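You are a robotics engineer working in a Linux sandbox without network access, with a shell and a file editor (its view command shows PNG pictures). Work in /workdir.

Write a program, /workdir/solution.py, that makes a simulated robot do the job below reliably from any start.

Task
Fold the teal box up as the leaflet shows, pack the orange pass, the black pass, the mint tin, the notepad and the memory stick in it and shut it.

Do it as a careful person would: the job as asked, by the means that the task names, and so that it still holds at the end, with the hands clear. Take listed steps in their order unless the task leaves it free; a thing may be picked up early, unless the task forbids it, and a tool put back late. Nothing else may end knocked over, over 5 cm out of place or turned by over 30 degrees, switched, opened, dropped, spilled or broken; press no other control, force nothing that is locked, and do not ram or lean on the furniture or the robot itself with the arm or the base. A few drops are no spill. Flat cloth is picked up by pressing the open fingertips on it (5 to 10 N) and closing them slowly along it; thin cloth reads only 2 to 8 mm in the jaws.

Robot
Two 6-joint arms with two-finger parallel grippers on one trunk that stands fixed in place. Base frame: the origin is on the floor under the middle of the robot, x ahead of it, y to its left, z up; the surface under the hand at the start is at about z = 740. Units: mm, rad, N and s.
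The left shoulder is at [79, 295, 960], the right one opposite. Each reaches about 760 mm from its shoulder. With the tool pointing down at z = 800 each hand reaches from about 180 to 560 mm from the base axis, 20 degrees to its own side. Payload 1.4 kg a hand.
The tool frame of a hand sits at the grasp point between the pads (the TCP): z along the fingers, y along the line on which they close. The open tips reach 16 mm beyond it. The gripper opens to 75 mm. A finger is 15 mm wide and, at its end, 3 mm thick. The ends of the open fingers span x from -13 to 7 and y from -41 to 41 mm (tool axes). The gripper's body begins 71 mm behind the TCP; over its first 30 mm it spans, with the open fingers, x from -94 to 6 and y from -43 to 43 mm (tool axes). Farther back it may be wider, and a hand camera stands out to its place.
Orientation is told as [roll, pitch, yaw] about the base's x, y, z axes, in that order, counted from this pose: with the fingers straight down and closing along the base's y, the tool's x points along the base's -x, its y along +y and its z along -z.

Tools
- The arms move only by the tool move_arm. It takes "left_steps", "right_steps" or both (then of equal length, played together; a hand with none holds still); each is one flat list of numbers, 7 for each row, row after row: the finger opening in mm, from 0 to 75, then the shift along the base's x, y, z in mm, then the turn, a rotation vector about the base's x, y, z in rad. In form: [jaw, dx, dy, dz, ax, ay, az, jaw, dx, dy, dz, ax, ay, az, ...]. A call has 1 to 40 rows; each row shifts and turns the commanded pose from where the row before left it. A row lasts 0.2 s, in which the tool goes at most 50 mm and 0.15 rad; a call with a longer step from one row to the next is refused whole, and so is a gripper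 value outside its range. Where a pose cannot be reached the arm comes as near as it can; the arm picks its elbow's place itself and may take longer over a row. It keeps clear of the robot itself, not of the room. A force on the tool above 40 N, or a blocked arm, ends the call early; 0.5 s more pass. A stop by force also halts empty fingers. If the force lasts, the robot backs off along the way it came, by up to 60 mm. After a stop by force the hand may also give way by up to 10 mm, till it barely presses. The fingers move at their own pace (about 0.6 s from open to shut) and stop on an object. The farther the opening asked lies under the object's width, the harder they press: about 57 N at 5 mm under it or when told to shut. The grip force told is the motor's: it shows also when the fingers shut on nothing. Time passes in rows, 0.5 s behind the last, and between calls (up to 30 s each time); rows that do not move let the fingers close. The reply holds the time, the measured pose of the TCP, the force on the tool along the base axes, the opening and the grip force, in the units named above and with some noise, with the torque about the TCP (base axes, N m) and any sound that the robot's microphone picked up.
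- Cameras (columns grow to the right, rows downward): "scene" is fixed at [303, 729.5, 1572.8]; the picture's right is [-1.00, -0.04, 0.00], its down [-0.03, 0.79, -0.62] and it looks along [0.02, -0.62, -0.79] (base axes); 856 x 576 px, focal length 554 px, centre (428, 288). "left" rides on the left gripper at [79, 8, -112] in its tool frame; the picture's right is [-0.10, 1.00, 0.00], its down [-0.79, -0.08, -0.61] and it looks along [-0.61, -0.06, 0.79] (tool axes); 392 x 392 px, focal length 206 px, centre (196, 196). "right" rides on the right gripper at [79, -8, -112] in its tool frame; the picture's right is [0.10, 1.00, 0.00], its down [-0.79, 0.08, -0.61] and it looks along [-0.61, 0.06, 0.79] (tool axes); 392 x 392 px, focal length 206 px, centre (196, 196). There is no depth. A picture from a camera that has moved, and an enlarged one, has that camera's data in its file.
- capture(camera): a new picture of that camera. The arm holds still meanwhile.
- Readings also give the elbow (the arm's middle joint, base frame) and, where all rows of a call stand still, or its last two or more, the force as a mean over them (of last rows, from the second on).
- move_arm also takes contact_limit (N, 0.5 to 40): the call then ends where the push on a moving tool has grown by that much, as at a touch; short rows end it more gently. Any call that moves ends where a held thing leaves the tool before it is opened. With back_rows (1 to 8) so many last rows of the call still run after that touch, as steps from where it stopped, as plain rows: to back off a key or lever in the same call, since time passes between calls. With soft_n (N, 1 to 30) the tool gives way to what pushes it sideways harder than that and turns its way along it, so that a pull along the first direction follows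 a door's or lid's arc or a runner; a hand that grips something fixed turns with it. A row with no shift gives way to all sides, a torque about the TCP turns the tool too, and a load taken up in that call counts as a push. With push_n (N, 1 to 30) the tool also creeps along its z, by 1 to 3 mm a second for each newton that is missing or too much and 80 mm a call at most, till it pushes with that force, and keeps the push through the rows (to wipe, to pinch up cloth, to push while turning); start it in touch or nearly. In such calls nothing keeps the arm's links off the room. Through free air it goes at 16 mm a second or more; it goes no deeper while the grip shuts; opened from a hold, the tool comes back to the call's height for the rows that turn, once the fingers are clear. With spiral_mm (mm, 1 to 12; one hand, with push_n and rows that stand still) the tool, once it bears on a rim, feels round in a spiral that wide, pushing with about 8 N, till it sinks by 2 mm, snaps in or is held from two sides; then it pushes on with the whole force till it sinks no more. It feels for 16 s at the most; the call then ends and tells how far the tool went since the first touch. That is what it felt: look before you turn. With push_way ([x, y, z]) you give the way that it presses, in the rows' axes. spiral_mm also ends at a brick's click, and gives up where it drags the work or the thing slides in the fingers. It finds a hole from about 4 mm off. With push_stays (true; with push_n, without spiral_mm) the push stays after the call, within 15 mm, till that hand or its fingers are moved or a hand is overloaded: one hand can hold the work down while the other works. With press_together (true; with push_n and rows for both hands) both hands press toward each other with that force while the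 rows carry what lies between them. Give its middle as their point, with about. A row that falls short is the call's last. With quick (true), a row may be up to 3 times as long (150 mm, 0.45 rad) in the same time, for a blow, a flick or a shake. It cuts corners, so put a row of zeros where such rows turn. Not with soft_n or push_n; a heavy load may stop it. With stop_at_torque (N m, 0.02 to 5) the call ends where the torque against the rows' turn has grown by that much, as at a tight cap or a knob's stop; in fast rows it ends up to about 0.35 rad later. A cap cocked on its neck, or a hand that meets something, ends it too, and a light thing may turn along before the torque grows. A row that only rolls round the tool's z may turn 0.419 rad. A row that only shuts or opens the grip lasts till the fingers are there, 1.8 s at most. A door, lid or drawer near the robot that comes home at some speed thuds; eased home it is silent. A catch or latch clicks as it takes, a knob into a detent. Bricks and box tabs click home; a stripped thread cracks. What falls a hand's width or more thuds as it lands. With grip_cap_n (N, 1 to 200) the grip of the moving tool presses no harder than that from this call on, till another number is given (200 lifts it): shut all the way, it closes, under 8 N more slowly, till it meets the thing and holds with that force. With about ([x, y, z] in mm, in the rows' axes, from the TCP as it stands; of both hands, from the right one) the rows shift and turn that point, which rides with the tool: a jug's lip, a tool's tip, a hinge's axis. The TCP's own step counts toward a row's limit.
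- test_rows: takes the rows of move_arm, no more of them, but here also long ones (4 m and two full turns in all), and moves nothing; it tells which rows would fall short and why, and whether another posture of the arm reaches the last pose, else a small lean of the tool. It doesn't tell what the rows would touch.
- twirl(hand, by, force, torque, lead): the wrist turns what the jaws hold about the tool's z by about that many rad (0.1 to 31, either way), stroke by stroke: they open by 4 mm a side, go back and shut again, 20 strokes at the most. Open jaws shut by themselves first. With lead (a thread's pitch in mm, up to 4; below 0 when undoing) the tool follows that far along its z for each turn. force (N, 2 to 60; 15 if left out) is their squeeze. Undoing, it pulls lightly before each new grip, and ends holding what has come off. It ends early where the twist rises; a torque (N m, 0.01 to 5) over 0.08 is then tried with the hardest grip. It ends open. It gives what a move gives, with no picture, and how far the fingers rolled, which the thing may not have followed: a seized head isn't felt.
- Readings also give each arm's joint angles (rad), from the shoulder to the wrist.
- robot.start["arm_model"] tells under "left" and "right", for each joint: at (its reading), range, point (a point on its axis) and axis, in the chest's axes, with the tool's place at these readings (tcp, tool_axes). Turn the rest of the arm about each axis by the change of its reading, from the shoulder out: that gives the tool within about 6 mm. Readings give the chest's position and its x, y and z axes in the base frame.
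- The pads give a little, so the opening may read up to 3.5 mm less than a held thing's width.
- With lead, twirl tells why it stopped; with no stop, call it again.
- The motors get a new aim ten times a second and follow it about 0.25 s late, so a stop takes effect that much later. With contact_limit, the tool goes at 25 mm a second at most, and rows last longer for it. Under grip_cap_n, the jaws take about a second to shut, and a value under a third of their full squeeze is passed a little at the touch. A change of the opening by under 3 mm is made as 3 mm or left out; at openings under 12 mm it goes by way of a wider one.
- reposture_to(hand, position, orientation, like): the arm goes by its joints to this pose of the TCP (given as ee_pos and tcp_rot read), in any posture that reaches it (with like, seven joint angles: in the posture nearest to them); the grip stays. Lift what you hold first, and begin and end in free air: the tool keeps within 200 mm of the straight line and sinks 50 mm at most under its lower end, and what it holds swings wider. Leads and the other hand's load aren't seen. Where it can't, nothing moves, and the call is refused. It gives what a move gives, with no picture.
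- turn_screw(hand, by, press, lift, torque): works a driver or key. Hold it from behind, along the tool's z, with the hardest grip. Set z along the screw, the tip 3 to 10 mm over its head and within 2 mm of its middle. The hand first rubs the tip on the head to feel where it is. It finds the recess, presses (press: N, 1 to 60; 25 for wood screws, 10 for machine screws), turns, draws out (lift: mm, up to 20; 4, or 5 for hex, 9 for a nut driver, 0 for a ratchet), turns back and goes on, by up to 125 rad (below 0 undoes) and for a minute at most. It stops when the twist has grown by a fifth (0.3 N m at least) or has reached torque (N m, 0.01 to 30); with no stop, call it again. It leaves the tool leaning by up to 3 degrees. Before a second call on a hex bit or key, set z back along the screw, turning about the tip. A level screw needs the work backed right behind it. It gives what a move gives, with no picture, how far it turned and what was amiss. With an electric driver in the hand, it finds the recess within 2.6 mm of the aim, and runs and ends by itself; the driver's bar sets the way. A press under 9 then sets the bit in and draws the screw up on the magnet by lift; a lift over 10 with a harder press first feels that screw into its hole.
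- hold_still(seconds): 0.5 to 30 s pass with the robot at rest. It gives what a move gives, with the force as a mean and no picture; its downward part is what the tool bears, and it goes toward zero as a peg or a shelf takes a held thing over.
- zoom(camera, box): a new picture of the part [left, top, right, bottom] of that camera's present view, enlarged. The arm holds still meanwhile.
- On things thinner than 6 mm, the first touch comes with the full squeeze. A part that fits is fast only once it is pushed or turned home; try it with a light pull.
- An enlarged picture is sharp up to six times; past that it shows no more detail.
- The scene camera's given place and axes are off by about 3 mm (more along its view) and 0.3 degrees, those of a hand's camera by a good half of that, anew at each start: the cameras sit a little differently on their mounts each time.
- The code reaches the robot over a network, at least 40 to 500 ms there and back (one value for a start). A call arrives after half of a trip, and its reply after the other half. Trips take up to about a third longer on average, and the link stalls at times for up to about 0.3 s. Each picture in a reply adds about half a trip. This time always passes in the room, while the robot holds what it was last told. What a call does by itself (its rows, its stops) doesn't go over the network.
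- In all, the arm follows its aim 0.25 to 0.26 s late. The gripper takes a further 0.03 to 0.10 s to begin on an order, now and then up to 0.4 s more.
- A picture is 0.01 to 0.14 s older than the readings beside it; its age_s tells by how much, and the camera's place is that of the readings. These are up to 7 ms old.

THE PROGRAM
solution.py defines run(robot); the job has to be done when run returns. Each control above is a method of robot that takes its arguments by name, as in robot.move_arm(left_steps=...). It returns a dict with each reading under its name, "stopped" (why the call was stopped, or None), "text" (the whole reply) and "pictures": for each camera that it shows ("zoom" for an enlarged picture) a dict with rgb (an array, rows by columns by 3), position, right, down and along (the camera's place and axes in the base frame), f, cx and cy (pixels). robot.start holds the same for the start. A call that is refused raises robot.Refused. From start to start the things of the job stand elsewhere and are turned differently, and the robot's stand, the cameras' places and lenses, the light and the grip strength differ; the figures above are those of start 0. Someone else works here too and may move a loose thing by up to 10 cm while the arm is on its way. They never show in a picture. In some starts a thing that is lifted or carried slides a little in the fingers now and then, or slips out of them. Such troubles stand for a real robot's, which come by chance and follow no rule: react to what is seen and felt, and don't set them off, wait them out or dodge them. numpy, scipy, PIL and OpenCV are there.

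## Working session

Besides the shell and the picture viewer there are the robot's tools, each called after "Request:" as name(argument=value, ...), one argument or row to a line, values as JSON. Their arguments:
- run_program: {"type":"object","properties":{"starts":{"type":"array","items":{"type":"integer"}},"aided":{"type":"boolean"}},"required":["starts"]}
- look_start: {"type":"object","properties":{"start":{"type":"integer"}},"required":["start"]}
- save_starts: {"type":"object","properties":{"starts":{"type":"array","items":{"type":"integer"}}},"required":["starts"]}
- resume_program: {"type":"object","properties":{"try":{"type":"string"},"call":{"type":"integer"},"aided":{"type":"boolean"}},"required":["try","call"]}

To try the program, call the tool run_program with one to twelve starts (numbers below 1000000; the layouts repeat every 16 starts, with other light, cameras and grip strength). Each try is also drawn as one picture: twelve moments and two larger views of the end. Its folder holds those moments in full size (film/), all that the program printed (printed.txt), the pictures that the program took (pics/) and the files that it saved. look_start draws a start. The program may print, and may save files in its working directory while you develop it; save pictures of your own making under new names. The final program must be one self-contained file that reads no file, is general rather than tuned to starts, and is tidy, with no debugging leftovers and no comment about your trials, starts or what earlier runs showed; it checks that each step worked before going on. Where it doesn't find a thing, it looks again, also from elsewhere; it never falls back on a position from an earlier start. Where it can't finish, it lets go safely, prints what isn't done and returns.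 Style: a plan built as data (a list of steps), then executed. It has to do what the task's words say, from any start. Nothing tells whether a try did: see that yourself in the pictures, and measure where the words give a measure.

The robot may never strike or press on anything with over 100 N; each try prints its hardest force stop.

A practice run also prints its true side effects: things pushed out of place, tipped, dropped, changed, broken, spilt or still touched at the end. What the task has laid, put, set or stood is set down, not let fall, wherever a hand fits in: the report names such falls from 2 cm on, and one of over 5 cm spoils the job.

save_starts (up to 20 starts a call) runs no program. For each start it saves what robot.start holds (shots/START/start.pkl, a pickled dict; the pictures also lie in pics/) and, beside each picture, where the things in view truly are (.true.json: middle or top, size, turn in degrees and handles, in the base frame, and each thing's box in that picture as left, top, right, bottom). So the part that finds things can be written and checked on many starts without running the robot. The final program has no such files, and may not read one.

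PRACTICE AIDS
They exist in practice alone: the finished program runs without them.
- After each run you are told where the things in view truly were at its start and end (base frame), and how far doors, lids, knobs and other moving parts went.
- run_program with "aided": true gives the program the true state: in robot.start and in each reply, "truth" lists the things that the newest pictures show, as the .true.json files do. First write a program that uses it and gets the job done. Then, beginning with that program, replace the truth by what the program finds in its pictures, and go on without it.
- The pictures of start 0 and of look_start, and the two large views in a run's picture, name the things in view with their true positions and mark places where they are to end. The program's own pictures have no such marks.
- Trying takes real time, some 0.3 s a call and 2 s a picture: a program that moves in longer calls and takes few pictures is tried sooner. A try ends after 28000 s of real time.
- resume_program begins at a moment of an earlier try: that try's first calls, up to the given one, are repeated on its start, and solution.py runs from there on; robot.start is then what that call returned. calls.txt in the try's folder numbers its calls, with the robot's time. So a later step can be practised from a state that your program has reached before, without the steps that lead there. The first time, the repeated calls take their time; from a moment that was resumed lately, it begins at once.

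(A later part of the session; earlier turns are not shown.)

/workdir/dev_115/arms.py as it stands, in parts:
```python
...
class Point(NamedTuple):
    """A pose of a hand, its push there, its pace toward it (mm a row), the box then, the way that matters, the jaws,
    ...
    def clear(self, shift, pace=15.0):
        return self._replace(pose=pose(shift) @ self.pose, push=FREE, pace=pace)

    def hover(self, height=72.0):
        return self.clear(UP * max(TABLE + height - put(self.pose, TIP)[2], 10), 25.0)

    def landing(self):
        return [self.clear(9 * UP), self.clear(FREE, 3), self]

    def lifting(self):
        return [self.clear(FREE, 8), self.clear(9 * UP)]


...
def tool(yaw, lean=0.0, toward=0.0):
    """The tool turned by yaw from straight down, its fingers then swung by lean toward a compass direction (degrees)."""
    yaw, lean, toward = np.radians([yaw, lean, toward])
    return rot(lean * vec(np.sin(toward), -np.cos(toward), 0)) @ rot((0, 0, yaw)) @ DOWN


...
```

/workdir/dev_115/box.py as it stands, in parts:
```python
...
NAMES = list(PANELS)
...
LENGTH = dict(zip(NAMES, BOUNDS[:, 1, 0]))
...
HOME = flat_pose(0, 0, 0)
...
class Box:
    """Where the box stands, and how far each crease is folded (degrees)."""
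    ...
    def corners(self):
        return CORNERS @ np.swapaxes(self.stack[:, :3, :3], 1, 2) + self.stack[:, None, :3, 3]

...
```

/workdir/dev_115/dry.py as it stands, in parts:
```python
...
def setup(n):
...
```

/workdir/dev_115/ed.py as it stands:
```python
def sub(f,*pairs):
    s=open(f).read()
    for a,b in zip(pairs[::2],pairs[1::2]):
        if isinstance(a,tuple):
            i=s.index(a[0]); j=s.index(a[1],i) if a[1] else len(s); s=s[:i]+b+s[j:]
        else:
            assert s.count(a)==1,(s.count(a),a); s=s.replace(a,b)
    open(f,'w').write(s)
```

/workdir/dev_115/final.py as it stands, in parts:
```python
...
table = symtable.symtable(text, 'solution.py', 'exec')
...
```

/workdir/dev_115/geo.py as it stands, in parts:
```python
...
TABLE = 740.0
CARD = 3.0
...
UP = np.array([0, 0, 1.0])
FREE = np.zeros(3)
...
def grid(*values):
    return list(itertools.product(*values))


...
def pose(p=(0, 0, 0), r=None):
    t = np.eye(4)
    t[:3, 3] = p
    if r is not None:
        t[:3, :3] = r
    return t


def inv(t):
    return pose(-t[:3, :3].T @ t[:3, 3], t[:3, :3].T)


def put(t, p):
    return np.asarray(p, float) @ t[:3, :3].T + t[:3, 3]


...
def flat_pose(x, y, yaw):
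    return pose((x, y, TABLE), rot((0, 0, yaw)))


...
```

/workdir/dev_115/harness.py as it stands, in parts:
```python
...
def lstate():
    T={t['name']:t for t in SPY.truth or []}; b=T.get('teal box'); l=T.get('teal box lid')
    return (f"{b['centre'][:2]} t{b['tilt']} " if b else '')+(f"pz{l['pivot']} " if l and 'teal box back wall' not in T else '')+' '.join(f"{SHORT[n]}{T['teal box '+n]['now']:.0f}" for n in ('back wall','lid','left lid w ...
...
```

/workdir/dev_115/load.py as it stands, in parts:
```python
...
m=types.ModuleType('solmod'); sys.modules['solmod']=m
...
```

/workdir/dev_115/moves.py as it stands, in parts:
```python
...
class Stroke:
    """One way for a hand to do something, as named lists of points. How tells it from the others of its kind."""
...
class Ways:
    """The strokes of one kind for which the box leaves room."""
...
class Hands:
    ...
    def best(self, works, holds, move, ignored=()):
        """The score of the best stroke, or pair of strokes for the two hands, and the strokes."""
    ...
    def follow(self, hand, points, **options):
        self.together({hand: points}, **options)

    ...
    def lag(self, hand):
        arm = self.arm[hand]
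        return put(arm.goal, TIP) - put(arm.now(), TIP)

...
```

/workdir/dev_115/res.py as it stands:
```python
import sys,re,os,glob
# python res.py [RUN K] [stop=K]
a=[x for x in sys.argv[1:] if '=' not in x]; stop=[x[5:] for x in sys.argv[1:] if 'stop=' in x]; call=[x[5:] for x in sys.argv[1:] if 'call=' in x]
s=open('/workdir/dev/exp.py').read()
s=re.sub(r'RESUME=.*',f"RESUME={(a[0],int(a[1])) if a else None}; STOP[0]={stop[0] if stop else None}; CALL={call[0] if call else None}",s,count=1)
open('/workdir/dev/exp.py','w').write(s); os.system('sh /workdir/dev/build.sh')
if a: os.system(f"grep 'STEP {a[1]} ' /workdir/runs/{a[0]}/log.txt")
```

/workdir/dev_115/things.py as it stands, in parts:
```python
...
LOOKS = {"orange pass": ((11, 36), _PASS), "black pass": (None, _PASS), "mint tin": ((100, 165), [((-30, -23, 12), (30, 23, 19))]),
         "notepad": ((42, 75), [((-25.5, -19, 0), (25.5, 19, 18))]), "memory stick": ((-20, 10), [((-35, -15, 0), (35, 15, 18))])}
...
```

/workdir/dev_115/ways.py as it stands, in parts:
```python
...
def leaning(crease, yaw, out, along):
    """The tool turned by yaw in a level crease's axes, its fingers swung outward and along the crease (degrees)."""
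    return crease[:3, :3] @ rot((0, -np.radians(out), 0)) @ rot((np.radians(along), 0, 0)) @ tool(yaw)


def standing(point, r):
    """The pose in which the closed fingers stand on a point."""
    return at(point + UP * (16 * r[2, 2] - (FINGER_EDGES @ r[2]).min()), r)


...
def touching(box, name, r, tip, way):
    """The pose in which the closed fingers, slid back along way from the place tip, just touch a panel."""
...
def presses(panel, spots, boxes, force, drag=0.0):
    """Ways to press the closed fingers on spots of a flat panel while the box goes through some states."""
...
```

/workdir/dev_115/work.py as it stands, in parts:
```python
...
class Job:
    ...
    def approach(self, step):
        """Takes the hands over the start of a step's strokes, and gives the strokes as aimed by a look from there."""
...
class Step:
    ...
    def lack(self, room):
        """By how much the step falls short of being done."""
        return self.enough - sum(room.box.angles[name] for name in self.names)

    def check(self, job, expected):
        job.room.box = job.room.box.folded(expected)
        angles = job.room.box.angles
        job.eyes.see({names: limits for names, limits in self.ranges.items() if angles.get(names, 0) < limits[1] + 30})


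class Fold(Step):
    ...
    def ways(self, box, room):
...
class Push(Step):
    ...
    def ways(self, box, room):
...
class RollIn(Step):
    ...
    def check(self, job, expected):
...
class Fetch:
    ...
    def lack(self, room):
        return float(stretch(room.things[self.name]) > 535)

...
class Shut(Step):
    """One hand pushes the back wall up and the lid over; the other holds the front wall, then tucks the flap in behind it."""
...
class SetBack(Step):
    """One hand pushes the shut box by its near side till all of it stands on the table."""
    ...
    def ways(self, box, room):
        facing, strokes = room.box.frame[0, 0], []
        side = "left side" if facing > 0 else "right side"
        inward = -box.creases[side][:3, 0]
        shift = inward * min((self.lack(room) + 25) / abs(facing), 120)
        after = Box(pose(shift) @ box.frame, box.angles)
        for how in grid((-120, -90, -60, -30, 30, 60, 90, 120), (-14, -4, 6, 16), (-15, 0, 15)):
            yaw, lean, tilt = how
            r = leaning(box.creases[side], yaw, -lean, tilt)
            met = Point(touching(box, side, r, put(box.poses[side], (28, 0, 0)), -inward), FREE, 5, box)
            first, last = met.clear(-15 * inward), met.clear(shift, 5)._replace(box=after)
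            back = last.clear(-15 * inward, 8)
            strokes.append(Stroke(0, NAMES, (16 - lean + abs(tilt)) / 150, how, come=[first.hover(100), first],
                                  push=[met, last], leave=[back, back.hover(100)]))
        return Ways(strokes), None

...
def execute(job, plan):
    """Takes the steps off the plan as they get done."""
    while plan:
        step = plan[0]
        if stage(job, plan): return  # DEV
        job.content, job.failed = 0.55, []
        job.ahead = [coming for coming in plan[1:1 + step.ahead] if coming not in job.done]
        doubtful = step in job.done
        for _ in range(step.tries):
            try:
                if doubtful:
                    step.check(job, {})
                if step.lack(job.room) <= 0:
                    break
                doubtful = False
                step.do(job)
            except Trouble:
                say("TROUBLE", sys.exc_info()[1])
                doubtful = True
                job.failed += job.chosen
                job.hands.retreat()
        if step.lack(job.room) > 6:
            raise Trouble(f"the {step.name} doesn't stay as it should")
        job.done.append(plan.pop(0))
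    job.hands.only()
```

```bash
cd /workdir/dev; python res.py >/dev/null; cat load.py | head -20; cat > dry_sb.py <<'E'
from dry import *
job=setup(10); room=job.room; m.say=lambda *a:0
shut={k:90 for k in room.box.angles}
for k in LOOKS: room.things[k]=pose((340,90,TABLE+3))
print('edge',room.edge)
for x,y,a in [(333,93,170),(333,93,180),(333,40,170),(333,0,170),(333,-40,180),(320,0,180),(300,0,0),(300,60,0),(300,-100,0),(350,0,10),(350,60,-10),(360,120,0)]:
    room.box=Box(flat_pose(x,y,np.radians(a)),shut)
    for k in LOOKS: room.things[k]=room.box.frame@pose((0,0,3))
    step=SetBack("box",enough=12)
    w=step.ways(Box(HOME,shut),room)
    s,st=job.hands.best(*w,room.box.frame@inv(HOME))
    print(x,y,a,'lack',round(step.lack(room)),len(w[0].strokes),round(s,2),[(q.hand,q.how) for q in st])
E
./py dry_sb.py; sed -n 60,150p room.py
```

```text
import sys,pickle,types,glob,json,time
import numpy as np
PARTS=open('/workdir/dev/build.sh').read().split('cat ')[1].split(' >')[0].split()
m=types.ModuleType('solmod'); sys.modules['solmod']=m
exec(compile(''.join(open('/workdir/dev/'+p).read() for p in PARTS),'/workdir/solution.py','exec'),m.__dict__)
m.say=lambda *a: print(*a)
globals().update({k:v for k,v in m.__dict__.items() if not k.startswith('__')})
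from tools import sheet
np.set_printoptions(precision=1,suppress=True,linewidth=200)
def views(run):
    V=[v for f in sorted(glob.glob(glob.glob(f'/workdir/runs/{run}')[0]+'/views*.pkl')) for v in pickle.load(open(f,'rb'))]
    return V
def rgb(v): return cv2.imdecode(v['picture']['rgb'],1)
def mkview(v):
    w=View(v['picture']|{'rgb':rgb(v)}); w.pose=v['pose']; prepare(w,v['arms'],Box(v['frame'],v['angles']))
    if v['camera']=='scene': w.pivot,w.spread=w.pose[:3,3].copy(),np.repeat((.5,.0008),3)
    else: w.pivot,w.spread=v['tips'][v['camera']],np.repeat((1.8,.007),3)
    return w
edge 265.0
333 93 170 lack -63 96 -1.0 []
333 93 180 lack -79 96 -1.0 []
333 40 170 lack -63 96 -1.0 []
333 0 170 lack -63 96 -1.0 []
333 -40 180 lack -79 96 -1.0 []
320 0 180 lack -66 96 -1.0 []
300 0 0 lack 7 96 -1.0 []
300 60 0 lack 7 96 -1.0 []
300 -100 0 lack 7 96 -1.0 []
350 0 10 lack -28 96 -1.0 []
350 60 -10 lack -28 96 -1.0 []
360 120 0 lack -53 96 -1.0 []
    """The balls where the controller takes the hand to be: it sees the command, which lies beyond a pushing hand."""
    q = posture(arm, poses)[0] - arm.errors[:6]
    return balls(arm, arm.chain.forward(q + arm.effort(q, pushes) / Arm.STIFFNESS)[0], jaws)


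def apart(a, b, some=slice(None)):
    """For each pose of one hand's balls and each of the other's, the least gap between them."""
    radii = RADII[some]
    gaps = cdist(a[..., some, :].reshape(-1, 3), b[..., some, :].reshape(-1, 3))
    gaps = gaps.reshape(len(gaps) // len(radii), len(radii), -1, len(radii))
    return ((gaps - radii[:, None, None]).min(1) - radii).min(-1)


def off_stand(centres):
    """The gaps between a hand's balls and the robot's stand."""
    x, z = np.maximum(centres[..., 0] - 140, 0), np.maximum(centres[..., 2] - 880, 0)
    return np.sqrt(x * x + z * z) - 18 - RADII[:centres.shape[-2]]


def off_block(points, frame, size):
    """The distances of points from a block that stands on a frame."""
    beyond = np.maximum(np.abs(put(inv(frame), points) - (0, 0, size[2] / 2)) - np.divide(size, 2), 0)
    return np.sqrt(dot(beyond, beyond))


def blocks(name):
    """The sizes of blocks that make up a thing."""
    return [(58, 94, 11.5), (68, 21, 17)] if "pass" in name else [SIZES[name]]


def footprint(name, frame):
    """Points all over a thing's underside."""
    return put(frame, np.array(grid(*[np.linspace(-0.5, 0.5, int(size / 25) + 2) for size in SIZES[name][:2]], [0])) * SIZES[name])


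def box_room(centres, box, touched=()):
    """The room that the box leaves a hand: 1 is ample, below 0 they touch. Touched names what its fingers are meant to meet."""
    count = centres.shape[-2]
    gaps = box.distances(centres) - RADII[:count, None]
    gaps[..., :len(BALLS) if "palm" in touched else FINGERS, [name in touched for name in NAMES]] = np.inf
    return (gaps.min(-1) / AMPLE[:count]).min(-1)


class Room:
    """The box, the other things, those laid in it, and the least x and the span of y at which there is sure to be table."""

    def __init__(self, box):
        self.box = box
        self.edge, self.span = 0.0, (0.0, 0.0)
        self.things, self.laid = {}, set()

    def safe(self, frame):
        """How far the box's weight bears behind the table's edge."""
        return min(frame[0, 3], put(frame, (0, 100, 0))[0]) - self.edge

    def in_the_way(self, boxes, margin=14):
        """The loose things that the box would come near in any of these states."""
        return [name for name, frame in self.things.items() if name != "leaflet" and frame[2, 3] == TABLE
                and min(box.distances(footprint(name, frame)).min() for box in boxes) < margin]

    def score(self, centres, inside, touched=()):
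        """The room that all but the box leaves a hand."""
        x, y, z = np.moveaxis(centres, -1, 0)
        shoulder = np.sqrt((x - 60) ** 2 + (np.abs(y) - 300) ** 2 + np.maximum(np.abs(z - 950) - 50, 0) ** 2) - 55
        gaps = np.where(RADII < 6 * bool(touched), 99, z - TABLE)
        for name in self.things.keys() - set(touched):
            near = x > 480 if name == "leaflet" else z < TABLE + 65
            gaps[near] = np.minimum(gaps[near], off_block(centres[near], self.things[name], SIZES[name]))
        room = np.minimum(np.minimum(off_stand(centres) / 25, (shoulder - RADII) / 45), (gaps - RADII) / AMPLE)
        return np.minimum(room.min(-1), inside / 0.3)
```

```bash
cd /workdir/dev; sed -i "s/shut={k:90 for k in room.box.angles}/shut={k:90*(k!='floor') for k in room.box.angles}/" dry_sb.py; ./py dry_sb.py; sed -n 1,60p ways.py
```

```text
edge 265.0
333 93 170 lack 42 96 -1.0 []
333 93 180 lack 28 96 -1.0 []
333 40 170 lack 42 96 -1.0 []
333 0 170 lack 42 96 -1.0 []
333 -40 180 lack 28 96 -1.0 []
320 0 180 lack 41 96 -1.0 []
300 0 0 lack 61 96 -1.0 []
300 60 0 lack 61 96 -1.0 []
300 -100 0 lack 61 96 -1.0 []
350 0 10 lack 25 96 0.23 [('left', (90, -14, 0))]
350 60 -10 lack 25 96 0.23 [('right', (-90, -14, 0))]
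360 120 0 lack 1 96 0.49 [('left', (90, -14, 0))]


# ---------------------------------------------------------------- ways to work on the box

PALM = vec(-98, 0, -62)
NUDGE = 3.0


def leaning(crease, yaw, out, along):
    """The tool turned by yaw in a level crease's axes, its fingers swung outward and along the crease (degrees)."""
    return crease[:3, :3] @ rot((0, -np.radians(out), 0)) @ rot((np.radians(along), 0, 0)) @ tool(yaw)


def standing(point, r):
    """The pose in which the closed fingers stand on a point."""
    return at(point + UP * (16 * r[2, 2] - (FINGER_EDGES @ r[2]).min()), r)


def tiptoe(point, r):
    """The pose in which the lowest edge of the closed fingers stands on a point."""
    heights = FINGER_EDGES @ r[2]
    return at(point, r, np.average(FINGER_EDGES, 0, np.exp(2 * (heights.min() - heights))))


def touching(box, name, r, tip, way):
    """The pose in which the closed fingers, slid back along way from the place tip, just touch a panel."""
    edges = FINGER_EDGES @ r.T
    origin = tip - r[:, 2] * 16
    origin[2] = tip[2] - edges[:, 2].min()
    panel = inv(box.poses[name])
    d = panel[:3, :3] @ way
    t = (BOUNDS[NAMES.index(name)][:, None] - put(panel, origin + edges)) / np.where(np.abs(d) < 1e-6, 1e-6, d)
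    enter, leave = t.min(0).max(1), t.max(0).min(1)
    return pose(origin + way * (leave[enter < leave].max() if (enter < leave).any() else 0), r)


def presses(panel, spots, boxes, force, drag=0.0):
    """Ways to press the closed fingers on spots of a flat panel while the box goes through some states."""
    strokes = []
    for yaw, lean in grid(range(0, 360, 45), [(0, 0)] + grid((18, 34), range(0, 360, 45))):
        upright = standing(CARD * UP, tool(yaw, *lean))
        for spot in spots:
            poses = [box.frame @ pose((*spot, 0)) @ upright for box in boxes]
            ways = [FREE] + [unit(b[:3, 3] - a[:3, 3]) for a, b in zip(poses, poses[1:])]
            points = [Point(p, drag * way - force * UP, 8, box) for p, way, box in zip(poses, ways, boxes)]
            strokes.append(Stroke(0, [panel], lean[0] / 400, (*spot, yaw, *lean), come=[points[0].hover()], press=points))
    return Ways(strokes)


def floor_holds(before, after, force=14, spots=grid((-72, -25, 25, 72), (-55, 0, 55))):
    return presses("floor", spots, [before, after], force)


def wall_holds(box, name):
    """Ways to hold a side between the jaws."""
    strokes = []
    for how in grid((-90, 90), (-32, -16, 0, 16, 32), (-70, -50, 50, 70)):
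        yaw, tilt, along = how
        grip = Point(at(put(box.poses[name], (26, along, 0)), leaning(box.creases[name], yaw, box.angles[name] - 90, tilt)), -6 * UP, 10, box)
        strokes.append(Stroke(26, [name], abs(tilt) / 400, how, come=[grip.hover(80)], press=[grip]))
```

```bash
cd /workdir/dev; cat > dry_sb2.py <<'E'
from dry import *
job=setup(10); room=job.room; m.say=lambda *a:0
shut={k:90*(k!='floor') for k in room.box.angles}
def ways(self, box, room, G):
    facing, strokes = room.box.frame[0, 0], []
    side = "left side" if facing > 0 else "right side"
    inward = -box.creases[side][:3, 0]
    shift = inward * min((self.lack(room) + 25) / abs(facing), 120)
    after = Box(pose(shift) @ box.frame, box.angles)
    for how in G:
        yaw, lean, tilt = how
        r = leaning(box.creases[side], yaw, -lean, tilt)
        met = Point(touching(box, side, r, put(box.poses[side], (28, 0, 0)), -inward), FREE, 5, box)
        first, last = met.clear(-15 * inward), met.clear(shift, 5)._replace(box=after)
        back = last.clear(-15 * inward, 8)
        strokes.append(Stroke(0, NAMES, (16 - lean + abs(tilt)) / 150, how, come=[first.hover(100), first],
                              push=[met, last], leave=[back, back.hover(100)]))
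    return Ways(strokes), None
for x,y,a in [(333,93,170),(333,93,180),(333,40,170),(333,0,170),(333,-40,180),(320,0,180),(300,0,0),(300,60,0),(300,-100,0),(350,0,10),(350,60,-10),(360,120,0),(380,0,0),(400,0,0)]:
    room.box=Box(flat_pose(x,y,np.radians(a)),shut)
    for k in LOOKS: room.things[k]=room.box.frame@pose((0,0,3))
    step=SetBack("box",enough=12)
    w=ways(step,Box(HOME,shut),room,grid(range(-180,180,30),(-44,-34,-24,-14,-4,6,16),(-45,-30,-15,0,15,30,45)))
    s,st=job.hands.best(*w,room.box.frame@inv(HOME))
    print(x,y,a,'lack',round(step.lack(room)),len(w[0].strokes),round(s,2),[(q.hand,q.how) for q in st])
E
./py dry_sb2.py; grep -n "class Step" -A45 work.py; grep -n "class Shut" -A110 work.py
```

```text
333 93 170 lack 42 382 -0.07 [('left', (-180, -14, 0))]
333 93 180 lack 28 382 -0.07 [('left', (-180, -14, 0))]
333 40 170 lack 42 382 -0.07 [('left', (-180, -14, 0))]
333 0 170 lack 42 382 -0.07 [('left', (-180, -14, 0))]
333 -40 180 lack 28 382 -0.07 [('left', (-180, -14, 0))]
320 0 180 lack 41 382 -1.0 []
300 0 0 lack 61 382 -1.0 []
300 60 0 lack 61 382 -1.0 []
300 -100 0 lack 61 382 -1.0 []
350 0 10 lack 25 382 0.51 [('left', (90, -24, 0))]
350 60 -10 lack 25 382 0.4 [('left', (90, -24, 30))]
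360 120 0 lack 1 382 0.73 [('left', (90, -24, 0))]
380 0 0 lack -19 382 0.87 [('left', (90, -4, 0))]
400 0 0 lack -39 382 0.87 [('left', (90, -4, 0))]
237:class Step:
238-    """Something to do to a part of the box, or to a thing. Ahead counts the later steps that the box's place should suit too."""
239-    name: str
240-    peak: float = 0
241-    enough: float = 0
242-    ahead: int = 0
243-    tries = 6
244-
245-    @property
246-    def names(self):
247-        return FRONT[1:] if self.name == "wall top" else (self.name,)
248-
249-    @property
250-    def result(self):
251-        return dict.fromkeys(self.names, (rest_after(self.peak) + 4) / len(self.names))
252-
253-    @property
254-    def ranges(self):
255-        return {self.names: (0, rest_after(self.peak) + 16)}
256-
257-    def lack(self, room):
258-        """By how much the step falls short of being done."""
259-        return self.enough - sum(room.box.angles[name] for name in self.names)
260-
261-    def check(self, job, expected):
262-        job.room.box = job.room.box.folded(expected)
263-        angles = job.room.box.angles
264-        job.eyes.see({names: limits for names, limits in self.ranges.items() if angles.get(names, 0) < limits[1] + 30})
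265-
266-
267-class Fold(Step):
268-    """One hand lifts a short panel by its edge, stroke by stroke, and then bends it over."""
269-    tries, squeezes = 20, (12, 15, 9, 18)
270-
271-    def ways(self, box, room):
272-        strokes, flat = [], box.folded(dict.fromkeys(self.names, 0))
273-        straight = [y for x, y in PANELS[self.names[-1]][3] if x == LENGTH[self.names[-1]]]
274-        for how in grid((-90, 90), (-20, -12, 0, 12, 20), (-26, -13, 0, 13, 26) if self.name == "wall top" else (-40, -20, 0, 20, 40)):
275-            fingers = Straddle(flat, self.name, *how)
276-            jaw = fingers.length + 14
277-            land = fingers.land(6, jaw)[-1]
278-            bend = fingers.rocking(14, jaw)[2:5:2] + [fingers.pry(14, jaw - 4)[-1], fingers.over(12, 120)]
279-            bend += [fingers.over(44, 125), fingers.over(44, self.peak)] * (self.peak > 120)
280-            if min(straight) + 10 < fingers.along < max(straight) - 10:
281-                strokes.append(Stroke(jaw, [PANELS[self.name][0], *self.names], abs(fingers.lean) / 40 + abs(fingers.along) / 1000, how,
282-                                      come=[land.hover(80)], bend=[land] + bend))
591:class Shut(Step):
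592-    """One hand pushes the back wall up and the lid over; the other holds the front wall, then tucks the flap in behind it."""
593-    result = dict.fromkeys((*LID, "left back ear", "right back ear"), 91)
594-    ranges = {("back wall", "lid"): (0, 184), "back wall": (0, 92), "lid": (-10, 94)}
595-    names, tries = ("back wall", "lid"), 4
596-
597-    def ways(self, box, room):
598-        return Ways(list(self.swings(box))), Ways(list(self.tucks(box)))
599-
600-    def swings(self, box):
601-        back, lid = box.angles["back wall"], box.angles["lid"]
602-        bent = [(back, lid, 145), (max(back, 70), lid, 145), (92, 58, 145), (91, 58, 110)]
603-        steps, behind, palm = (lid_path(box), 50, ()) if lid < 12 else (bent, 130, ("palm",))
604-        for dislike, how, point, come, swing in lid_pushes(box, steps + [(90, 57, 60)], behind):
605-            shut = [point(90, angle, 60)._replace(pace=3) for angle in (65, 67, 72, 76, 81, 86, 91)]
606-            yield Stroke(0, LID + palm, dislike, how, come=come, swing=swing, lower=shut[:5], shut=shut[5:])
607-
608-    def tucks(self, box):
609-        front = box.creases["front wall"]
610-        # the fingertips' place before the front wall and their height, their push, their pace
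611-        path = ((16, 70, 0, 10), (26, 109, 0, 10), (5, 107, 0, 6), (-16.5, 90, 3.5, 6), (-15, 75, 3, 3), (-13.5, 64, 3, 3),
612-                (-12, 61, 2, 2.5), (8, 66.5, 0, 4), (58, 98, 0, 15))
613-        for how in grid((-90, 90), (-18, 0, 18), (-45, 0, 45)):
614-            yaw, tilt, along = how
615-            r = leaning(front, yaw, -47, tilt)
616-            press = Point(tiptoe(put(front, (-3.6, along, 55.5)), r), -15 * UP, 8, box)
617-            points = [Point(at(put(front, (out, along, height)), r), -force * front[:3, 0], pace, box) for out, height, force, pace in path]
618-            yield Stroke(0, (*FRONT, "left front ear", "right front ear"), abs(tilt) / 100 + abs(along) / 500, how,
619-                         come=[press.hover(100)], rise=points[:2], tuck=points[2:7], leave=points[7:], press=[press])
620-
621-    def do(self, job):
622-        work, hold = job.take_hold(self)
623-        hands = job.hands
624-        hands.follow(work.hand, work.swing)
625-        say("  swing", lstate(), hands.lag(work.hand).round())
626-        tucked = hands.lag(work.hand)[2] > -18 and self.tuck(job, work, hold)
627-        hands.follow(hold.hand, hold.leave)
628-        if tucked:
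629-            hands.follow(work.hand, work.shut + [work.shut[-1]._replace(push=-10 * UP)] * 2)
630-            job.body.wait(12)
631-            say("  91", lstate(), hands.lag(work.hand).round())
632-            hands.relax(work.hand, work.shut[-1].lifting())
633-        hands.relax(work.hand, [point.clear(FREE) for point in (work.come + work.swing)[::-1]])
634-        self.check(job, self.result if tucked else {"back wall": 35, "lid": 30})
635-
636-    def tuck(self, job, work, hold):
637-        """Brings the lid down while a finger pushes the flap in, the farther the longer it stands on the wall. Tells if it went in."""
638-        def sunk():
639-            return hands.lag(work.hand)[2] > max(-6, hands.lag(hold.hand)[2] - 12)
640-
641-        hands, arm = job.hands, job.hands.arm[work.hand]
642-        job.room.box = job.room.box.folded({"back wall": 90, "lid": 57})
643-        job.eyes.see({"lid": (48, 66)}, visits=0)
644-        plate, late = job.room.box.poses["lid"], np.radians(np.clip(56.5 - job.room.box.angles["lid"], -5, 3))
645-        work.lower, work.shut = ([point.placed(pose(113 * late * plate[:3, 2])) for point in part] for part in (work.lower, work.shut))
646-        hands.follow(hold.hand, [hold.press[0].clear(3 * UP)] + hold.rise)
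647-        for lid, flap in zip(work.lower, hold.tuck):
648-            hands.together({work.hand: [lid], hold.hand: [flap]})
649-            if hands.lag(work.hand)[2] < -1 and lid.box.angles["lid"] < 74:
650-                arm.trim[2] = max(arm.trim[2] + hands.lag(work.hand)[2] - 1, -12)
651-                hands.follow(work.hand, [lid])
652-            say("  tuck", lstate(), hands.lag(work.hand).round(), hands.lag(hold.hand).round())
653-        for more in range(4, 29, 4):
654-            if not sunk():
655-                hands.together({work.hand: [work.lower[2]], hold.hand: [flap.placed(pose(more * unit(flap.push)))] * 2})
656-                hands.follow(work.hand, [lid])
657-                say("  more", lstate(), hands.lag(work.hand).round(), hands.lag(hold.hand).round())
658-        if sunk():
659-            return True
660-        hands.relax(work.hand, work.swing[-1:])
661-        return False
662-
663-
664-class SetBack(Step):
665-    """One hand pushes the shut box by its near side till all of it stands on the table."""
666-    result, ranges, tries = {}, Shut.ranges, 3
667-
668-    def lack(self, room):
669-        return room.edge - room.box.corners()[..., 0].min() - self.enough
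670-
671-    def ways(self, box, room):
672-        facing, strokes = room.box.frame[0, 0], []
673-        side = "left side" if facing > 0 else "right side"
674-        inward = -box.creases[side][:3, 0]
675-        shift = inward * min((self.lack(room) + 25) / abs(facing), 120)
676-        after = Box(pose(shift) @ box.frame, box.angles)
677-        for how in grid((-120, -90, -60, -30, 30, 60, 90, 120), (-14, -4, 6, 16), (-15, 0, 15)):
678-            yaw, lean, tilt = how
679-            r = leaning(box.creases[side], yaw, -lean, tilt)
680-            met = Point(touching(box, side, r, put(box.poses[side], (28, 0, 0)), -inward), FREE, 5, box)
681-            first, last = met.clear(-15 * inward), met.clear(shift, 5)._replace(box=after)
682-            back = last.clear(-15 * inward, 8)
683-            strokes.append(Stroke(0, NAMES, (16 - lean + abs(tilt)) / 150, how, come=[first.hover(100), first],
684-                                  push=[met, last], leave=[back, back.hover(100)]))
685-        return Ways(strokes), None
686-
687-    def do(self, job):
688-        (work,) = job.approach(self)
689-        job.hands.follow(work.hand, work.come + work.push + work.leave)
690-        self.check(job, self.result)
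691-
692-
693-PACKING = [
694-    Pack("orange pass", place=(-55, -21), yaw=0),
695-    Pack("black pass", place=(55, -21), yaw=0),
696-    Pack("mint tin", place=(-37, 56), yaw=0),
697-    Pack("notepad", place=(39, 56), yaw=0),
698-    Pack("memory stick", place=(0, -10), yaw=90),
699-]
700-EARS = [
701-    Push("left front ear", peak=142, enough=74, ahead=1),
```

```bash
cd /workdir; ls runs/11[1-3]_*/ck_38.pkl 2>/dev/null; grep -h -A3 "STEP 38" runs/11[1-3]_*/log.txt | cut -c1-160 | head -80; cat dev/res.py; grep -n "def landing" -A14 dev/*.py | head -40; grep -n "def drags" -A28 dev/ways.py; grep -n "def relax" -A14 dev/moves.py
```

```text
runs/111_start340/ck_38.pkl
runs/111_start342/ck_38.pkl
runs/111_start343/ck_38.pkl
runs/111_start345/ck_38.pkl
runs/111_start346/ck_38.pkl
runs/111_start350/ck_38.pkl
runs/111_start356/ck_38.pkl
runs/111_start358/ck_38.pkl
runs/111_start359/ck_38.pkl
runs/111_start361/ck_38.pkl
runs/111_start362/ck_38.pkl
runs/111_start366/ck_38.pkl
runs/112_start368/ck_38.pkl
runs/112_start369/ck_38.pkl
runs/112_start370/ck_38.pkl
runs/112_start371/ck_38.pkl
runs/112_start372/ck_38.pkl
runs/112_start373/ck_38.pkl
runs/112_start374/ck_38.pkl
runs/112_start375/ck_38.pkl
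runs/112_start377/ck_38.pkl
runs/112_start378/ck_38.pkl
runs/112_start379/ck_38.pkl
runs/112_start382/ck_38.pkl
runs/113_start369/ck_38.pkl
runs/113_start370/ck_38.pkl
runs/113_start372/ck_38.pkl
runs/113_start384/ck_38.pkl
runs/113_start387/ck_38.pkl
runs/113_start392/ck_38.pkl
runs/113_start394/ck_38.pkl
runs/113_start396/ck_38.pkl
runs/113_start397/ck_38.pkl
runs/113_start398/ck_38.pkl
runs/113_start399/ck_38.pkl
[883] STEP 38 SetBack box t 1774 cpu 78
[883]  settle [1.0] l(90, 16, 0) 
[887]  see ls 195/278 421,-24,-21 e1,2,0 l0,2,1
[890]  see ls 124/139 504,-54,-20 e1,1,0 l0,0,1 B180~1 B89~0 Lid91~1(92)
--
[945] STEP 38 SetBack box t 1916 cpu 88
[945]  settle [1.0] l(120, 16, 0) 
[949]  see ls 224/261 405,-10,-21 e2,2,0 l-2,0,1
[952]  see ls 196/238 494,-32,-15 e1,2,0 l-2,1,1 B194~3(181)! B89~0(88) Lid105~3(94)!
--
[738] STEP 38 SetBack box t 1447 cpu 70
[738]  settle [0.53] r(-90, -14, 0) 
[742]  see rs 119/184 358,-61,-12 e1,2,0 r-5,-1,-2 Lid86~0(93)
[745]  see rs 121/168 407,-75,-13 e0,0,0 r-3,0,0 B179~1(181) B89~1(88) Lid89~1(93)
--
[732] STEP 38 SetBack box t 1429 cpu 66
[732]  settle [0.87] r(-90, -4, 0) 
[736]  see rs 128/155 384,-47,-10 e2,-1,0 r-6,1,0
[739]  see rs 123/138 418,-55,-10 e1,0,0 r-4,1,0 B180~25(180) B89~0(88) Lid91~25(92)
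--
[751] STEP 38 SetBack box t 1443 cpu 70
[751]  settle [0.32] l(90, -14, 0) 
[755]  see ls 76/91 359,99,178 e2,0,0 l-3,0,1
[758]  see ls 68/77 381,98,177 e1,1,-1 l0,0,0 B178~1(176) B90~4(87) Lid89~4(88)
--
[739] STEP 38 SetBack box t 1442 cpu 79
[739]  settle [1.0] l(120, 16, 0) 
[743]  see ls 201/282 403,24,-14 e0,2,0 l-3,-1,2
[746]  see ls 200/301 422,19,-13 e0,-1,0 l-2,1,2 B203~1(181)! B87~1(88) Lid116~1(93)!
--
[849] STEP 38 SetBack box t 1752 cpu 78
[849]  settle [1.0] l(90, 16, 0) 
[853]  see ls 190/202 416,-27,-4 e0,0,0 l-2,-1,0
[856]  see ls 178/190 485,-30,-3 e-1,-1,0 l-1,0,0 B180~1(179) B88~0(88) Lid92~1(91)
--
[816] STEP 38 SetBack box t 1676 cpu 72
[816]  settle [1.0] l(120, 16, 0) 
[820]  see ls 257/305 403,-10,-21 e0,1,0 l-2,0,1 Fl91~3(86)
[823]  see ls 227/246 502,-36,-15 e2,-1,0 l0,1,0 B180~0(181) B87~0(88) Lid93~0(94)
--
[688] STEP 38 SetBack box t 1399 cpu 62
[688] STEP 39 Shut lid t 1399 cpu 62
[690] END cpu 62 clock 1405.6
--
[783] STEP 38 SetBack box t 1535 cpu 70
[783]  settle [0.16] r(-90, -14, 0) 
[787]  see rs 133/159 352,-62,-4 e0,2,0 r-4,-1,-1 Lid87~0(94)
[790]  see rs 112/120 394,-68,-5 e-1,0,0 r-2,0,0 B176~25(182) B89~1(88) Lid87~25(94)
--
[754] STEP 38 SetBack box t 1692 cpu 76
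[754]  settle [0.8] l(90, -14, 0) 
[758]  see ls 124/129 369,78,179 e1,-1,0 l-5,0,1
[761]  see ls 77/101 382,80,180 e-2,-1,0 l0,0,0 B180~25(182) B90~1(88) Lid90~25(94)
--
[762] STEP 38 SetBack box t 1514 cpu 77
[762] STEP 39 Shut lid t 1514 cpu 77
[764] END cpu 77 clock 1522.5
--
[679] STEP 38 SetBack box t 1321 cpu 61
[679] STEP 39 Shut lid t 1321 cpu 61
[681] END cpu 61 clock 1327.6
--
[816] STEP 38 SetBack box t 1625 cpu 76
[816] STEP 39 Shut lid t 1625 cpu 76
[817] END cpu 76 clock 1630.9
--
[761] STEP 38 SetBack box t 1638 cpu 68
[761] STEP 39 Shut lid t 1638 cpu 68
[762] END cpu 68 clock 1643.5
--
[704] STEP 38 SetBack box t 1536 cpu 62
[704] STEP 39 Shut lid t 1536 cpu 62
[706] END cpu 61 clock 1543.5
--
[845] STEP 38 SetBack box t 1750 cpu 78
[845]  settle [0.94] r(-90, 16, 0) 
[849]  see rs 173/257 396,-18,-7 e1,4,1 r-1,0,1
[852]  see rs 125/139 484,-31,-7 e2,0,0 r-1,0,1 B182~9(181) B89~0(88) Lid93~9(93)
--
[701] STEP 38 SetBack box t 1439 cpu 63
import sys,re,os,glob
# python res.py [RUN K] [stop=K]
a=[x for x in sys.argv[1:] if '=' not in x]; stop=[x[5:] for x in sys.argv[1:] if 'stop=' in x]; call=[x[5:] for x in sys.argv[1:] if 'call=' in x]
s=open('/workdir/dev/exp.py').read()
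s=re.sub(r'RESUME=.*',f"RESUME={(a[0],int(a[1])) if a else None}; STOP[0]={stop[0] if stop else None}; CALL={call[0] if call else None}",s,count=1)
open('/workdir/dev/exp.py','w').write(s); os.system('sh /workdir/dev/build.sh')
if a: os.system(f"grep 'STEP {a[1]} ' /workdir/runs/{a[0]}/log.txt")
dev/arms.py:135:    def landing(self):
dev/arms.py-136-        return [self.clear(9 * UP), self.clear(FREE, 3), self]
dev/arms.py-137-
dev/arms.py-138-    def lifting(self):
dev/arms.py-139-        return [self.clear(FREE, 8), self.clear(9 * UP)]
dev/arms.py-140-
dev/arms.py-141-
dev/arms.py-142-class Body:
dev/arms.py-143-    """Moves both arms through true poses and takes pictures."""
dev/arms.py-144-
dev/arms.py-145-    def __init__(self, robot):
dev/arms.py-146-        self.robot = robot
dev/arms.py-147-        self.arm = {hand: Arm(hand, robot.start) for hand in HANDS}
dev/arms.py-148-        self.reply = robot.start
dev/arms.py-149-        self.heard = ""
185:def drags(box, name, frame, heading, goals):
186-    """Ways to draw a thing along the table to one of some frames: with the closed fingers on its top or,
187-    where they lean too far for the pads to bear, hooked over its far edge."""
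188-    strokes = []
189-    for goal, dislike in goals:
190-        shift = gap(frame, goal)[:3]
191-        halves, slant = np.divide(SIZES[name][:2], 2), np.abs(unit(shift) @ frame[:3, :2]) + 0.01
192-        near, far = (np.maximum(halves - 19, 1) / slant).min(), (halves / slant).min() + 10
193-        holds = grid((0, 15, 30, 40), (0, -70, 70), [0]) + [(40, 0, near)] + grid((50, 58), [0], [-far])
194-        for yaw, (lean, aside, ahead) in grid(range(0, 360, 90), holds):
195-            spot = put(frame, (0, 0, 18)) + ahead * unit(shift)
196-            top = Point(tiptoe(spot, tool(heading + aside + yaw, lean, heading + aside)), -6 * UP, 6, box)
197-            end = top.clear(shift, 6)._replace(push=top.push + 3 * unit(shift))
198-            strokes.append(Stroke(0, [name], dislike + lean / 300 + abs(aside) / 700 + 0.1 * bool(ahead), (lean, np.sign(ahead)),
199-                                  come=[top.hover(55)], press=[top, end]))
200-    return Ways(strokes)
181:    def relax(self, hand, points, **options):
182-        self.arm[hand].trim = np.zeros(6)
183-        self.follow(hand, points, **options)
184-
185-    def lag(self, hand):
186-        arm = self.arm[hand]
187-        return put(arm.goal, TIP) - put(arm.now(), TIP)
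188-
189-    def trace(self, hand, point, within=np.inf):
190-        """Goes to a point, and makes up for what the fingertips fell short along its way."""
191-        for _ in range(5):
192-            self.follow(hand, [point])
193-            short = self.lag(hand) @ point.way
194-            if np.isfinite(within) and short < within:
195-                break
```

```bash
cd /workdir/dev; cat > /tmp/e.py <<'E'
import sys; sys.path.insert(0,'/workdir/dev')
from ed import sub
s=open('/workdir/dev/work.py').read()
a=s.index('class SetBack(Step):'); b=s.index('PACKING = [')
s=s[:a]+'''class SetBack(Step):
    """One hand, pressed on the far half of the shut lid, draws the box on till all of it stands on the table."""
    result, ranges, tries, slack = {}, Shut.ranges, 3, 60

    def lack(self, room):
        return room.edge - room.box.corners()[..., 0].min() - self.enough

    def ways(self, box, room):
        away = room.box.frame[0, :3]
        after = Box(box.frame @ pose(min(self.lack(room) + 30, 120) * away), box.angles)
        height = put(box.poses["lid"], (LENGTH["lid"] / 2, 0, 0))[2] - TABLE
        return presses("lid", [reach * away[:2] for reach in (40, 60)], [box, after], 9, 5, height), None

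    def do(self, job):
        (work,) = job.approach(self)
        start, end = work.press
        job.hands.follow(work.hand, work.come + start.landing() + [end] * 2 + [end._replace(push=start.push)] + end.lifting() + [end.hover()])
        self.check(job, self.result)


'''+s[b:]
open('/workdir/dev/work.py','w').write(s)
sub('work.py','''    tries = 6

    @property
    def names''','''    tries, slack = 6, 6

    @property
    def names''','if step.lack(job.room) > 6:','if step.lack(job.room) > step.slack:')
sub('ways.py','def presses(panel, spots, boxes, force, drag=0.0):','def presses(panel, spots, boxes, force, drag=0.0, height=CARD):','upright = standing(CARD * UP, tool(yaw, *lean))','upright = standing(height * UP, tool(yaw, *lean))','on spots of a flat panel','on spots of a level panel')
E
python3 /tmp/e.py; python res.py; ./py dry_sb.py; sed -n 1,75p box.py | grep -n "LENGTH\|lid\|CARD" ; grep -n "def hover" -A4 arms.py; for r in 111_start345 111_start346 111_start356 113_start394; do grep -h "STEP 38" ../runs/$r/log.txt; done
```

```text
edge 265.0
333 93 170 lack 42 268 1.0 [('left', (np.float64(-39.39231012048832), np.float64(-6.945927106677211), 90, 0, 0))]
333 93 180 lack 28 266 1.0 [('left', (np.float64(-40.0), np.float64(-4.898587196589413e-15), 45, 0, 0))]
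333 40 170 lack 42 268 1.0 [('left', (np.float64(-39.39231012048832), np.float64(-6.945927106677211), 90, 0, 0))]
333 0 170 lack 42 268 1.0 [('right', (np.float64(-39.39231012048832), np.float64(-6.945927106677211), 135, 0, 0))]
333 -40 180 lack 28 266 1.0 [('right', (np.float64(-40.0), np.float64(-4.898587196589413e-15), 135, 0, 0))]
320 0 180 lack 41 266 1.0 [('left', (np.float64(-40.0), np.float64(-4.898587196589413e-15), 45, 0, 0))]
300 0 0 lack 61 266 1.0 [('left', (np.float64(40.0), np.float64(0.0), 45, 0, 0))]
300 60 0 lack 61 266 1.0 [('left', (np.float64(40.0), np.float64(0.0), 0, 0, 0))]
300 -100 0 lack 61 266 1.0 [('right', (np.float64(40.0), np.float64(0.0), 0, 0, 0))]
350 0 10 lack 25 268 1.0 [('left', (np.float64(39.39231012048832), np.float64(-6.945927106677213), 45, 0, 0))]
350 60 -10 lack 25 267 1.0 [('left', (np.float64(39.39231012048832), np.float64(6.945927106677213), 45, 0, 0))]
360 120 0 lack 1 266 1.0 [('left', (np.float64(40.0), np.float64(0.0), 0, 0, 0))]
26:    "lid": ("back wall", (52.8, 0), 0, _mirrored([(0, 102), (173.2, 102)])),
27:    "left lid wing": ("lid", (86.7, 102), 90, _WING),
28:    "right lid wing": ("lid", (86.7, -102), -90, _flip(_WING)),
29:    "lid flap": ("lid", (173.2, 0), 0, _mirrored([(0, 97.3), (43.8, 85.2)])),
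32:BOUNDS = np.array([[[*np.min(p[3], 0), -CARD / 2], [*np.max(p[3], 0), CARD / 2]] for p in PANELS.values()])
33:LENGTH = dict(zip(NAMES, BOUNDS[:, 1, 0]))
37:LID = ("back wall", "lid", "lid flap", "left lid wing", "right lid wing")
49:            base = self.poses[parent] if parent else frame @ pose((0, 0, CARD / 2))
132:    def hover(self, height=72.0):
133-        return self.clear(UP * max(TABLE + height - put(self.pose, TIP)[2], 10), 25.0)
134-
135-    def landing(self):
136-        return [self.clear(9 * UP), self.clear(FREE, 3), self]
[732] STEP 38 SetBack box t 1429 cpu 66
[751] STEP 38 SetBack box t 1443 cpu 70
[849] STEP 38 SetBack box t 1752 cpu 78
[828] STEP 38 SetBack box t 1819 cpu 82
```

```bash
cd /workdir/dev; grep -n "^CARD\|CARD =" *.py | head -3; cat > /tmp/e.py <<'E'
import sys; sys.path.insert(0,'/workdir/dev')
from ed import sub
sub('work.py','''        height = put(box.poses["lid"], (LENGTH["lid"] / 2, 0, 0))[2] - TABLE
''','','[box, after], 9, 5, height), None','[box, after], 9, 5, LENGTH["back wall"]), None',
'''        job.hands.follow(work.hand, work.come + start.landing() + [end] * 2 + [end._replace(push=start.push)] + end.lifting() + [end.hover()])
''','''        job.hands.follow(work.hand, work.come + start.landing() + [end, end._replace(push=start.push)])
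        say("  drawn", lstate(), job.hands.lag(work.hand).round())
        job.hands.follow(work.hand, end.lifting() + [end.hover(120)])
''')
sub('ways.py','come=[points[0].hover()], press=points','come=[points[0].hover(height + 70)], press=points')
E
python3 /tmp/e.py; python res.py 111_start346 38
```

```text
geo.py:18:CARD = 3.0
[751] STEP 38 SetBack box t 1443 cpu 70
```

Request:
resume_program(
  try="111_start346",
  call=751,
  aided=true,
)

```text
start 346: the program ran to its end; ended at 1474 s after 14 calls; force stops 0; side effects: none; picture: runs/117_start346/film.png
truly, at the start (base frame, mm): teal box middle [425.0, 141.0, 741.0], turned 143.0 degrees; orange pass middle [414.0, -241.0, 748.0], turned -172.0 degrees; teal box inside top [424.0, 139.0, 743.0], turned 143.0 degrees; black pass middle [616.0, -221.0, 748.0], turned -101.0 degrees; mint tin middle [332.0, 510.0, 749.0], turned -69.0 degrees; notepad middle [540.0, 431.0, 749.0], turned -12.0 degrees; memory stick middle [427.0, 521.0, 749.0], turned 106.0 degrees; teal box lid flap middle [219.0, -129.0, 741.0], turned to 0.0 degrees (shut 90.0, open 0.0); teal box left lid wing middle [381.0, -120.0, 741.0], turned to 0.0 degrees (shut 90.0, open 0.0); teal box lid middle [285.0, -43.0, 741.0], turned to -0.0 degrees (shut 90.0, open 0.0); teal box right front ear middle [391.0, 315.0, 741.0], turned to 0.0 degrees (shut 90.0, open 0.0); teal box left back ear middle [460.0, -33.0, 741.0], turned to 0.0 degrees (shut 90.0, open 0.0); long lanyard rest middle [341.0, -765.0, 765.0], turned -90.0 degrees; teal box right side middle [319.0, 222.0, 741.0], turned to 0.0 degrees (shut 90.0, open 0.0)
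truly, at the end (base frame, mm): teal box middle [395.0, 93.0, 741.0], turned 179.0 degrees; teal box inside top [395.0, 91.0, 743.0], turned 179.0 degrees; green lanyard head middle [350.0, -689.0, 795.0], turned -90.0 degrees; pass sleeve middle [250.0, -761.0, 784.0], turned -90.0 degrees; teal box wall top middle [397.0, 181.0, 795.0], turned to 90.2 degrees (shut 90.0, open 0.0); long lanyard rest middle [341.0, -765.0, 765.0], turned -90.0 degrees; teal box front wall middle [397.0, 185.0, 768.0], turned to 89.5 degrees (shut 90.0, open 0.0); teal box inner wall middle [397.0, 177.0, 768.0], turned to 89.0 degrees (shut 90.0, open 0.0); teal box lid flap middle [397.0, 173.0, 766.0], turned to 85.5 degrees (shut 90.0, open 0.0); teal box right side middle [289.0, 94.0, 768.0], turned to 90.5 degrees (shut 90.0, open 0.0); teal box right lid wing middle [293.0, 90.0, 770.0], turned to 90.4 degrees (shut 90.0, open 0.0); teal box lid middle [395.0, 86.0, 791.0], turned to 94.3 degrees (shut 90.0, open 0.0)
truly, parts that move: teal box lid flap turns from 90 (shut) to 0 (open) degrees: 0 at the start, 0 to 139.5 on the way, 85.5 at the end; teal box left lid wing turns from 90 (shut) to 0 (open) degrees: 0 at the start, 0 to 162.9 on the way, 96.9 at the end; teal box lid turns from 90 (shut) to 0 (open) degrees: -0 at the start, -1.7 to 94.3 on the way, 94.3 at the end; teal box right front ear turns from 90 (shut) to 0 (open) degrees: 0 at the start, -72.3 to 136.9 on the way, 89.6 at the end; teal box left back ear turns from 90 (shut) to 0 (open) degrees: 0 at the start, -71 to 169.9 on the way, 91.5 at the end; teal box right side turns from 90 (shut) to 0 (open) degrees: 0 at the start, 0 to 160 on the way, 90.5 at the end; teal box wall top turns from 90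 (shut) to 0 (open) degrees: -0 at the start, -0 to 99.2 on the way, 90.2 at the end; teal box inner wall turns from 90 (shut) to 0 (open) degrees: -0 at the start, -0.7 to 110.1 on the way, 89 at the end
```

```bash
cd /workdir/dev; cat ../runs/117_start346/log.txt | cut -c1-200 | tail; python res.py 111_start342 38
```

```text
[751] STEP 38 SetBack box t 1443 cpu 1
[751]  settle [1.0] l(np.float64(-39.98884545210721), np.float64(-0.9445842511308199), 90, 0, 0) 
[755]  see ls 143/185 358,98,179 e1,-1,0 l1,0,0 Lw91~3(97)
[756]   drawn [395.0, 93.0] t0 pz[394.0, -1.0, 794.0] Lid94 Lw97 Fl86 T90 [-1. -0.  1.]
[759]  see ls 154/170 395,101,179 e1,2,0 l1,2,5 B175~25(182) B86~1(88) Lid88~25(94) Lw91~3(97) Fl91~3(86)
[761]  see lsl 233/260 396,101,179 e1,2,0 l2,1,5 l-1,1,5 B175~25(182) B86~1(88) Lid88~25(94) Lw91~3(97) Fl91~3(86)
[764]  see lslr 296/386 397,100,179 e2,1,0 l2,1,3 l-2,1,4 r-3,0,3 B181~0(182) B87~1(88) Lid94~1(94) Lw91~3(97) Fl91~3(86)
[764] STEP 39 Shut lid t 1468 cpu 3
[765] END cpu 2 clock 1473.6
[945] STEP 38 SetBack box t 1916 cpu 88
```

Request:
resume_program(
  try="111_start342",
  call=945,
  aided=true,
)

```text
start 342: the program ran to its end; ended at 1951 s after 14 calls; force stops 0; side effects: none; picture: runs/118_start342/film.png
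truly, at the start (base frame, mm): teal box middle [509.0, 59.0, 741.0], turned 13.0 degrees; orange pass middle [446.0, -266.0, 748.0], turned 48.0 degrees; teal box inside top [508.0, 60.0, 743.0], turned 13.0 degrees; black pass middle [682.0, -235.0, 748.0], turned -95.0 degrees; mint tin middle [541.0, 587.0, 749.0], turned -12.0 degrees; notepad middle [449.0, 536.0, 749.0], turned -7.0 degrees; memory stick middle [704.0, 374.0, 749.0], turned 113.0 degrees; teal box lid flap middle [431.0, 389.0, 741.0], turned to 0.0 degrees (shut 90.0, open 0.0); teal box left lid wing middle [336.0, 259.0, 741.0], turned to 0.0 degrees (shut 90.0, open 0.0); green lanyard head middle [450.0, -689.0, 795.0], turned -90.0 degrees; teal box lid middle [456.0, 284.0, 741.0], turned to 0.0 degrees (shut 90.0, open 0.0); teal box left front ear middle [406.0, -86.0, 741.0], turned to -0.0 degrees (shut 90.0, open 0.0); teal box left back ear middle [352.0, 143.0, 741.0], turned to 0.0 degrees (shut 90.0, open 0.0)
truly, at the end (base frame, mm): green lanyard head middle [450.0, -689.0, 795.0], turned -90.0 degrees; pass sleeve middle [350.0, -761.0, 784.0], turned -90.0 degrees; long lanyard rest middle [441.0, -765.0, 765.0], turned -90.0 degrees
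truly, parts that move: teal box lid flap turns from 90 (shut) to 0 (open) degrees: 0 at the start, 0 to 131.7 on the way, 85.4 at the end; teal box left lid wing turns from 90 (shut) to 0 (open) degrees: 0 at the start, 0 to 163.9 on the way, 90.9 at the end; teal box lid turns from 90 (shut) to 0 (open) degrees: 0 at the start, -1.5 to 94.4 on the way, 94.4 at the end; teal box left front ear turns from 90 (shut) to 0 (open) degrees: -0 at the start, -72.2 to 139.7 on the way, 89.6 at the end; teal box left back ear turns from 90 (shut) to 0 (open) degrees: 0 at the start, -75.3 to 158.2 on the way, 89.5 at the end; teal box right lid wing turns from 90 (shut) to 0 (open) degrees: 0 at the start, 0 to 155.3 on the way, 92.3 at the end; teal box back wall turns from 90 (shut) to 0 (open) degrees: -0 at the start, -0.1 to 88.7 on the way, 87.8 at the end; teal box right back ear turns from 90 (shut) to 0 (open) degrees: 0 at the start, -73.5 to 168.8 on the way, 89.5 at the end
```

```bash
cd /workdir/dev; cat ../runs/118_start342/log.txt | cut -c1-200 | tail -14
```

```text
[945] STEP 38 SetBack box t 1916 cpu 1
[945]  settle [0.96] r(np.float64(37.245453875296505), np.float64(14.586849064248259), 315, 18, 45) 
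[949]  see rs 103/125 405,-11,-21 e2,1,0 r1,0,1
[950]   drawn [504.0, -5.0] t0 B88 Lid94 Rw92 Fl85 T90 [-4. -8. -4.]
[953]  see rs 127/139 507,-4,-23 e1,2,0 r1,0,0 B182~25(182) B91~1(88) Lid91~25(94) Fl91~3(85)
[955]  see rsr 209/241 507,-4,-23 e2,2,0 r1,0,1 r-1,0,2 B182~25(182) B91~1(88) Lid91~25(94) Fl91~3(85)
[958]  see rsrl 294/348 507,-4,-22 e2,1,0 r1,0,1 r-1,0,2 l0,1,1 B181~1(182) B90~1(88) Lid91~1(94) Fl91~3(85)
[958] STEP 39 Shut lid t 1946 cpu 4
[959] END cpu 3 clock 1951.4
```

```bash
cd /workdir/dev; python3 packed.py 116; cp /tmp/a.png /tmp/p116.png; python3 final.py; cp -r /workdir/dev /workdir/dev_118; cp ../solution.py ../solution_119.py
```

```text
undefined {'trouble'}
unused ['_', '__init__', 'run']
attrs only stored []
2357 lines; longest 171
```

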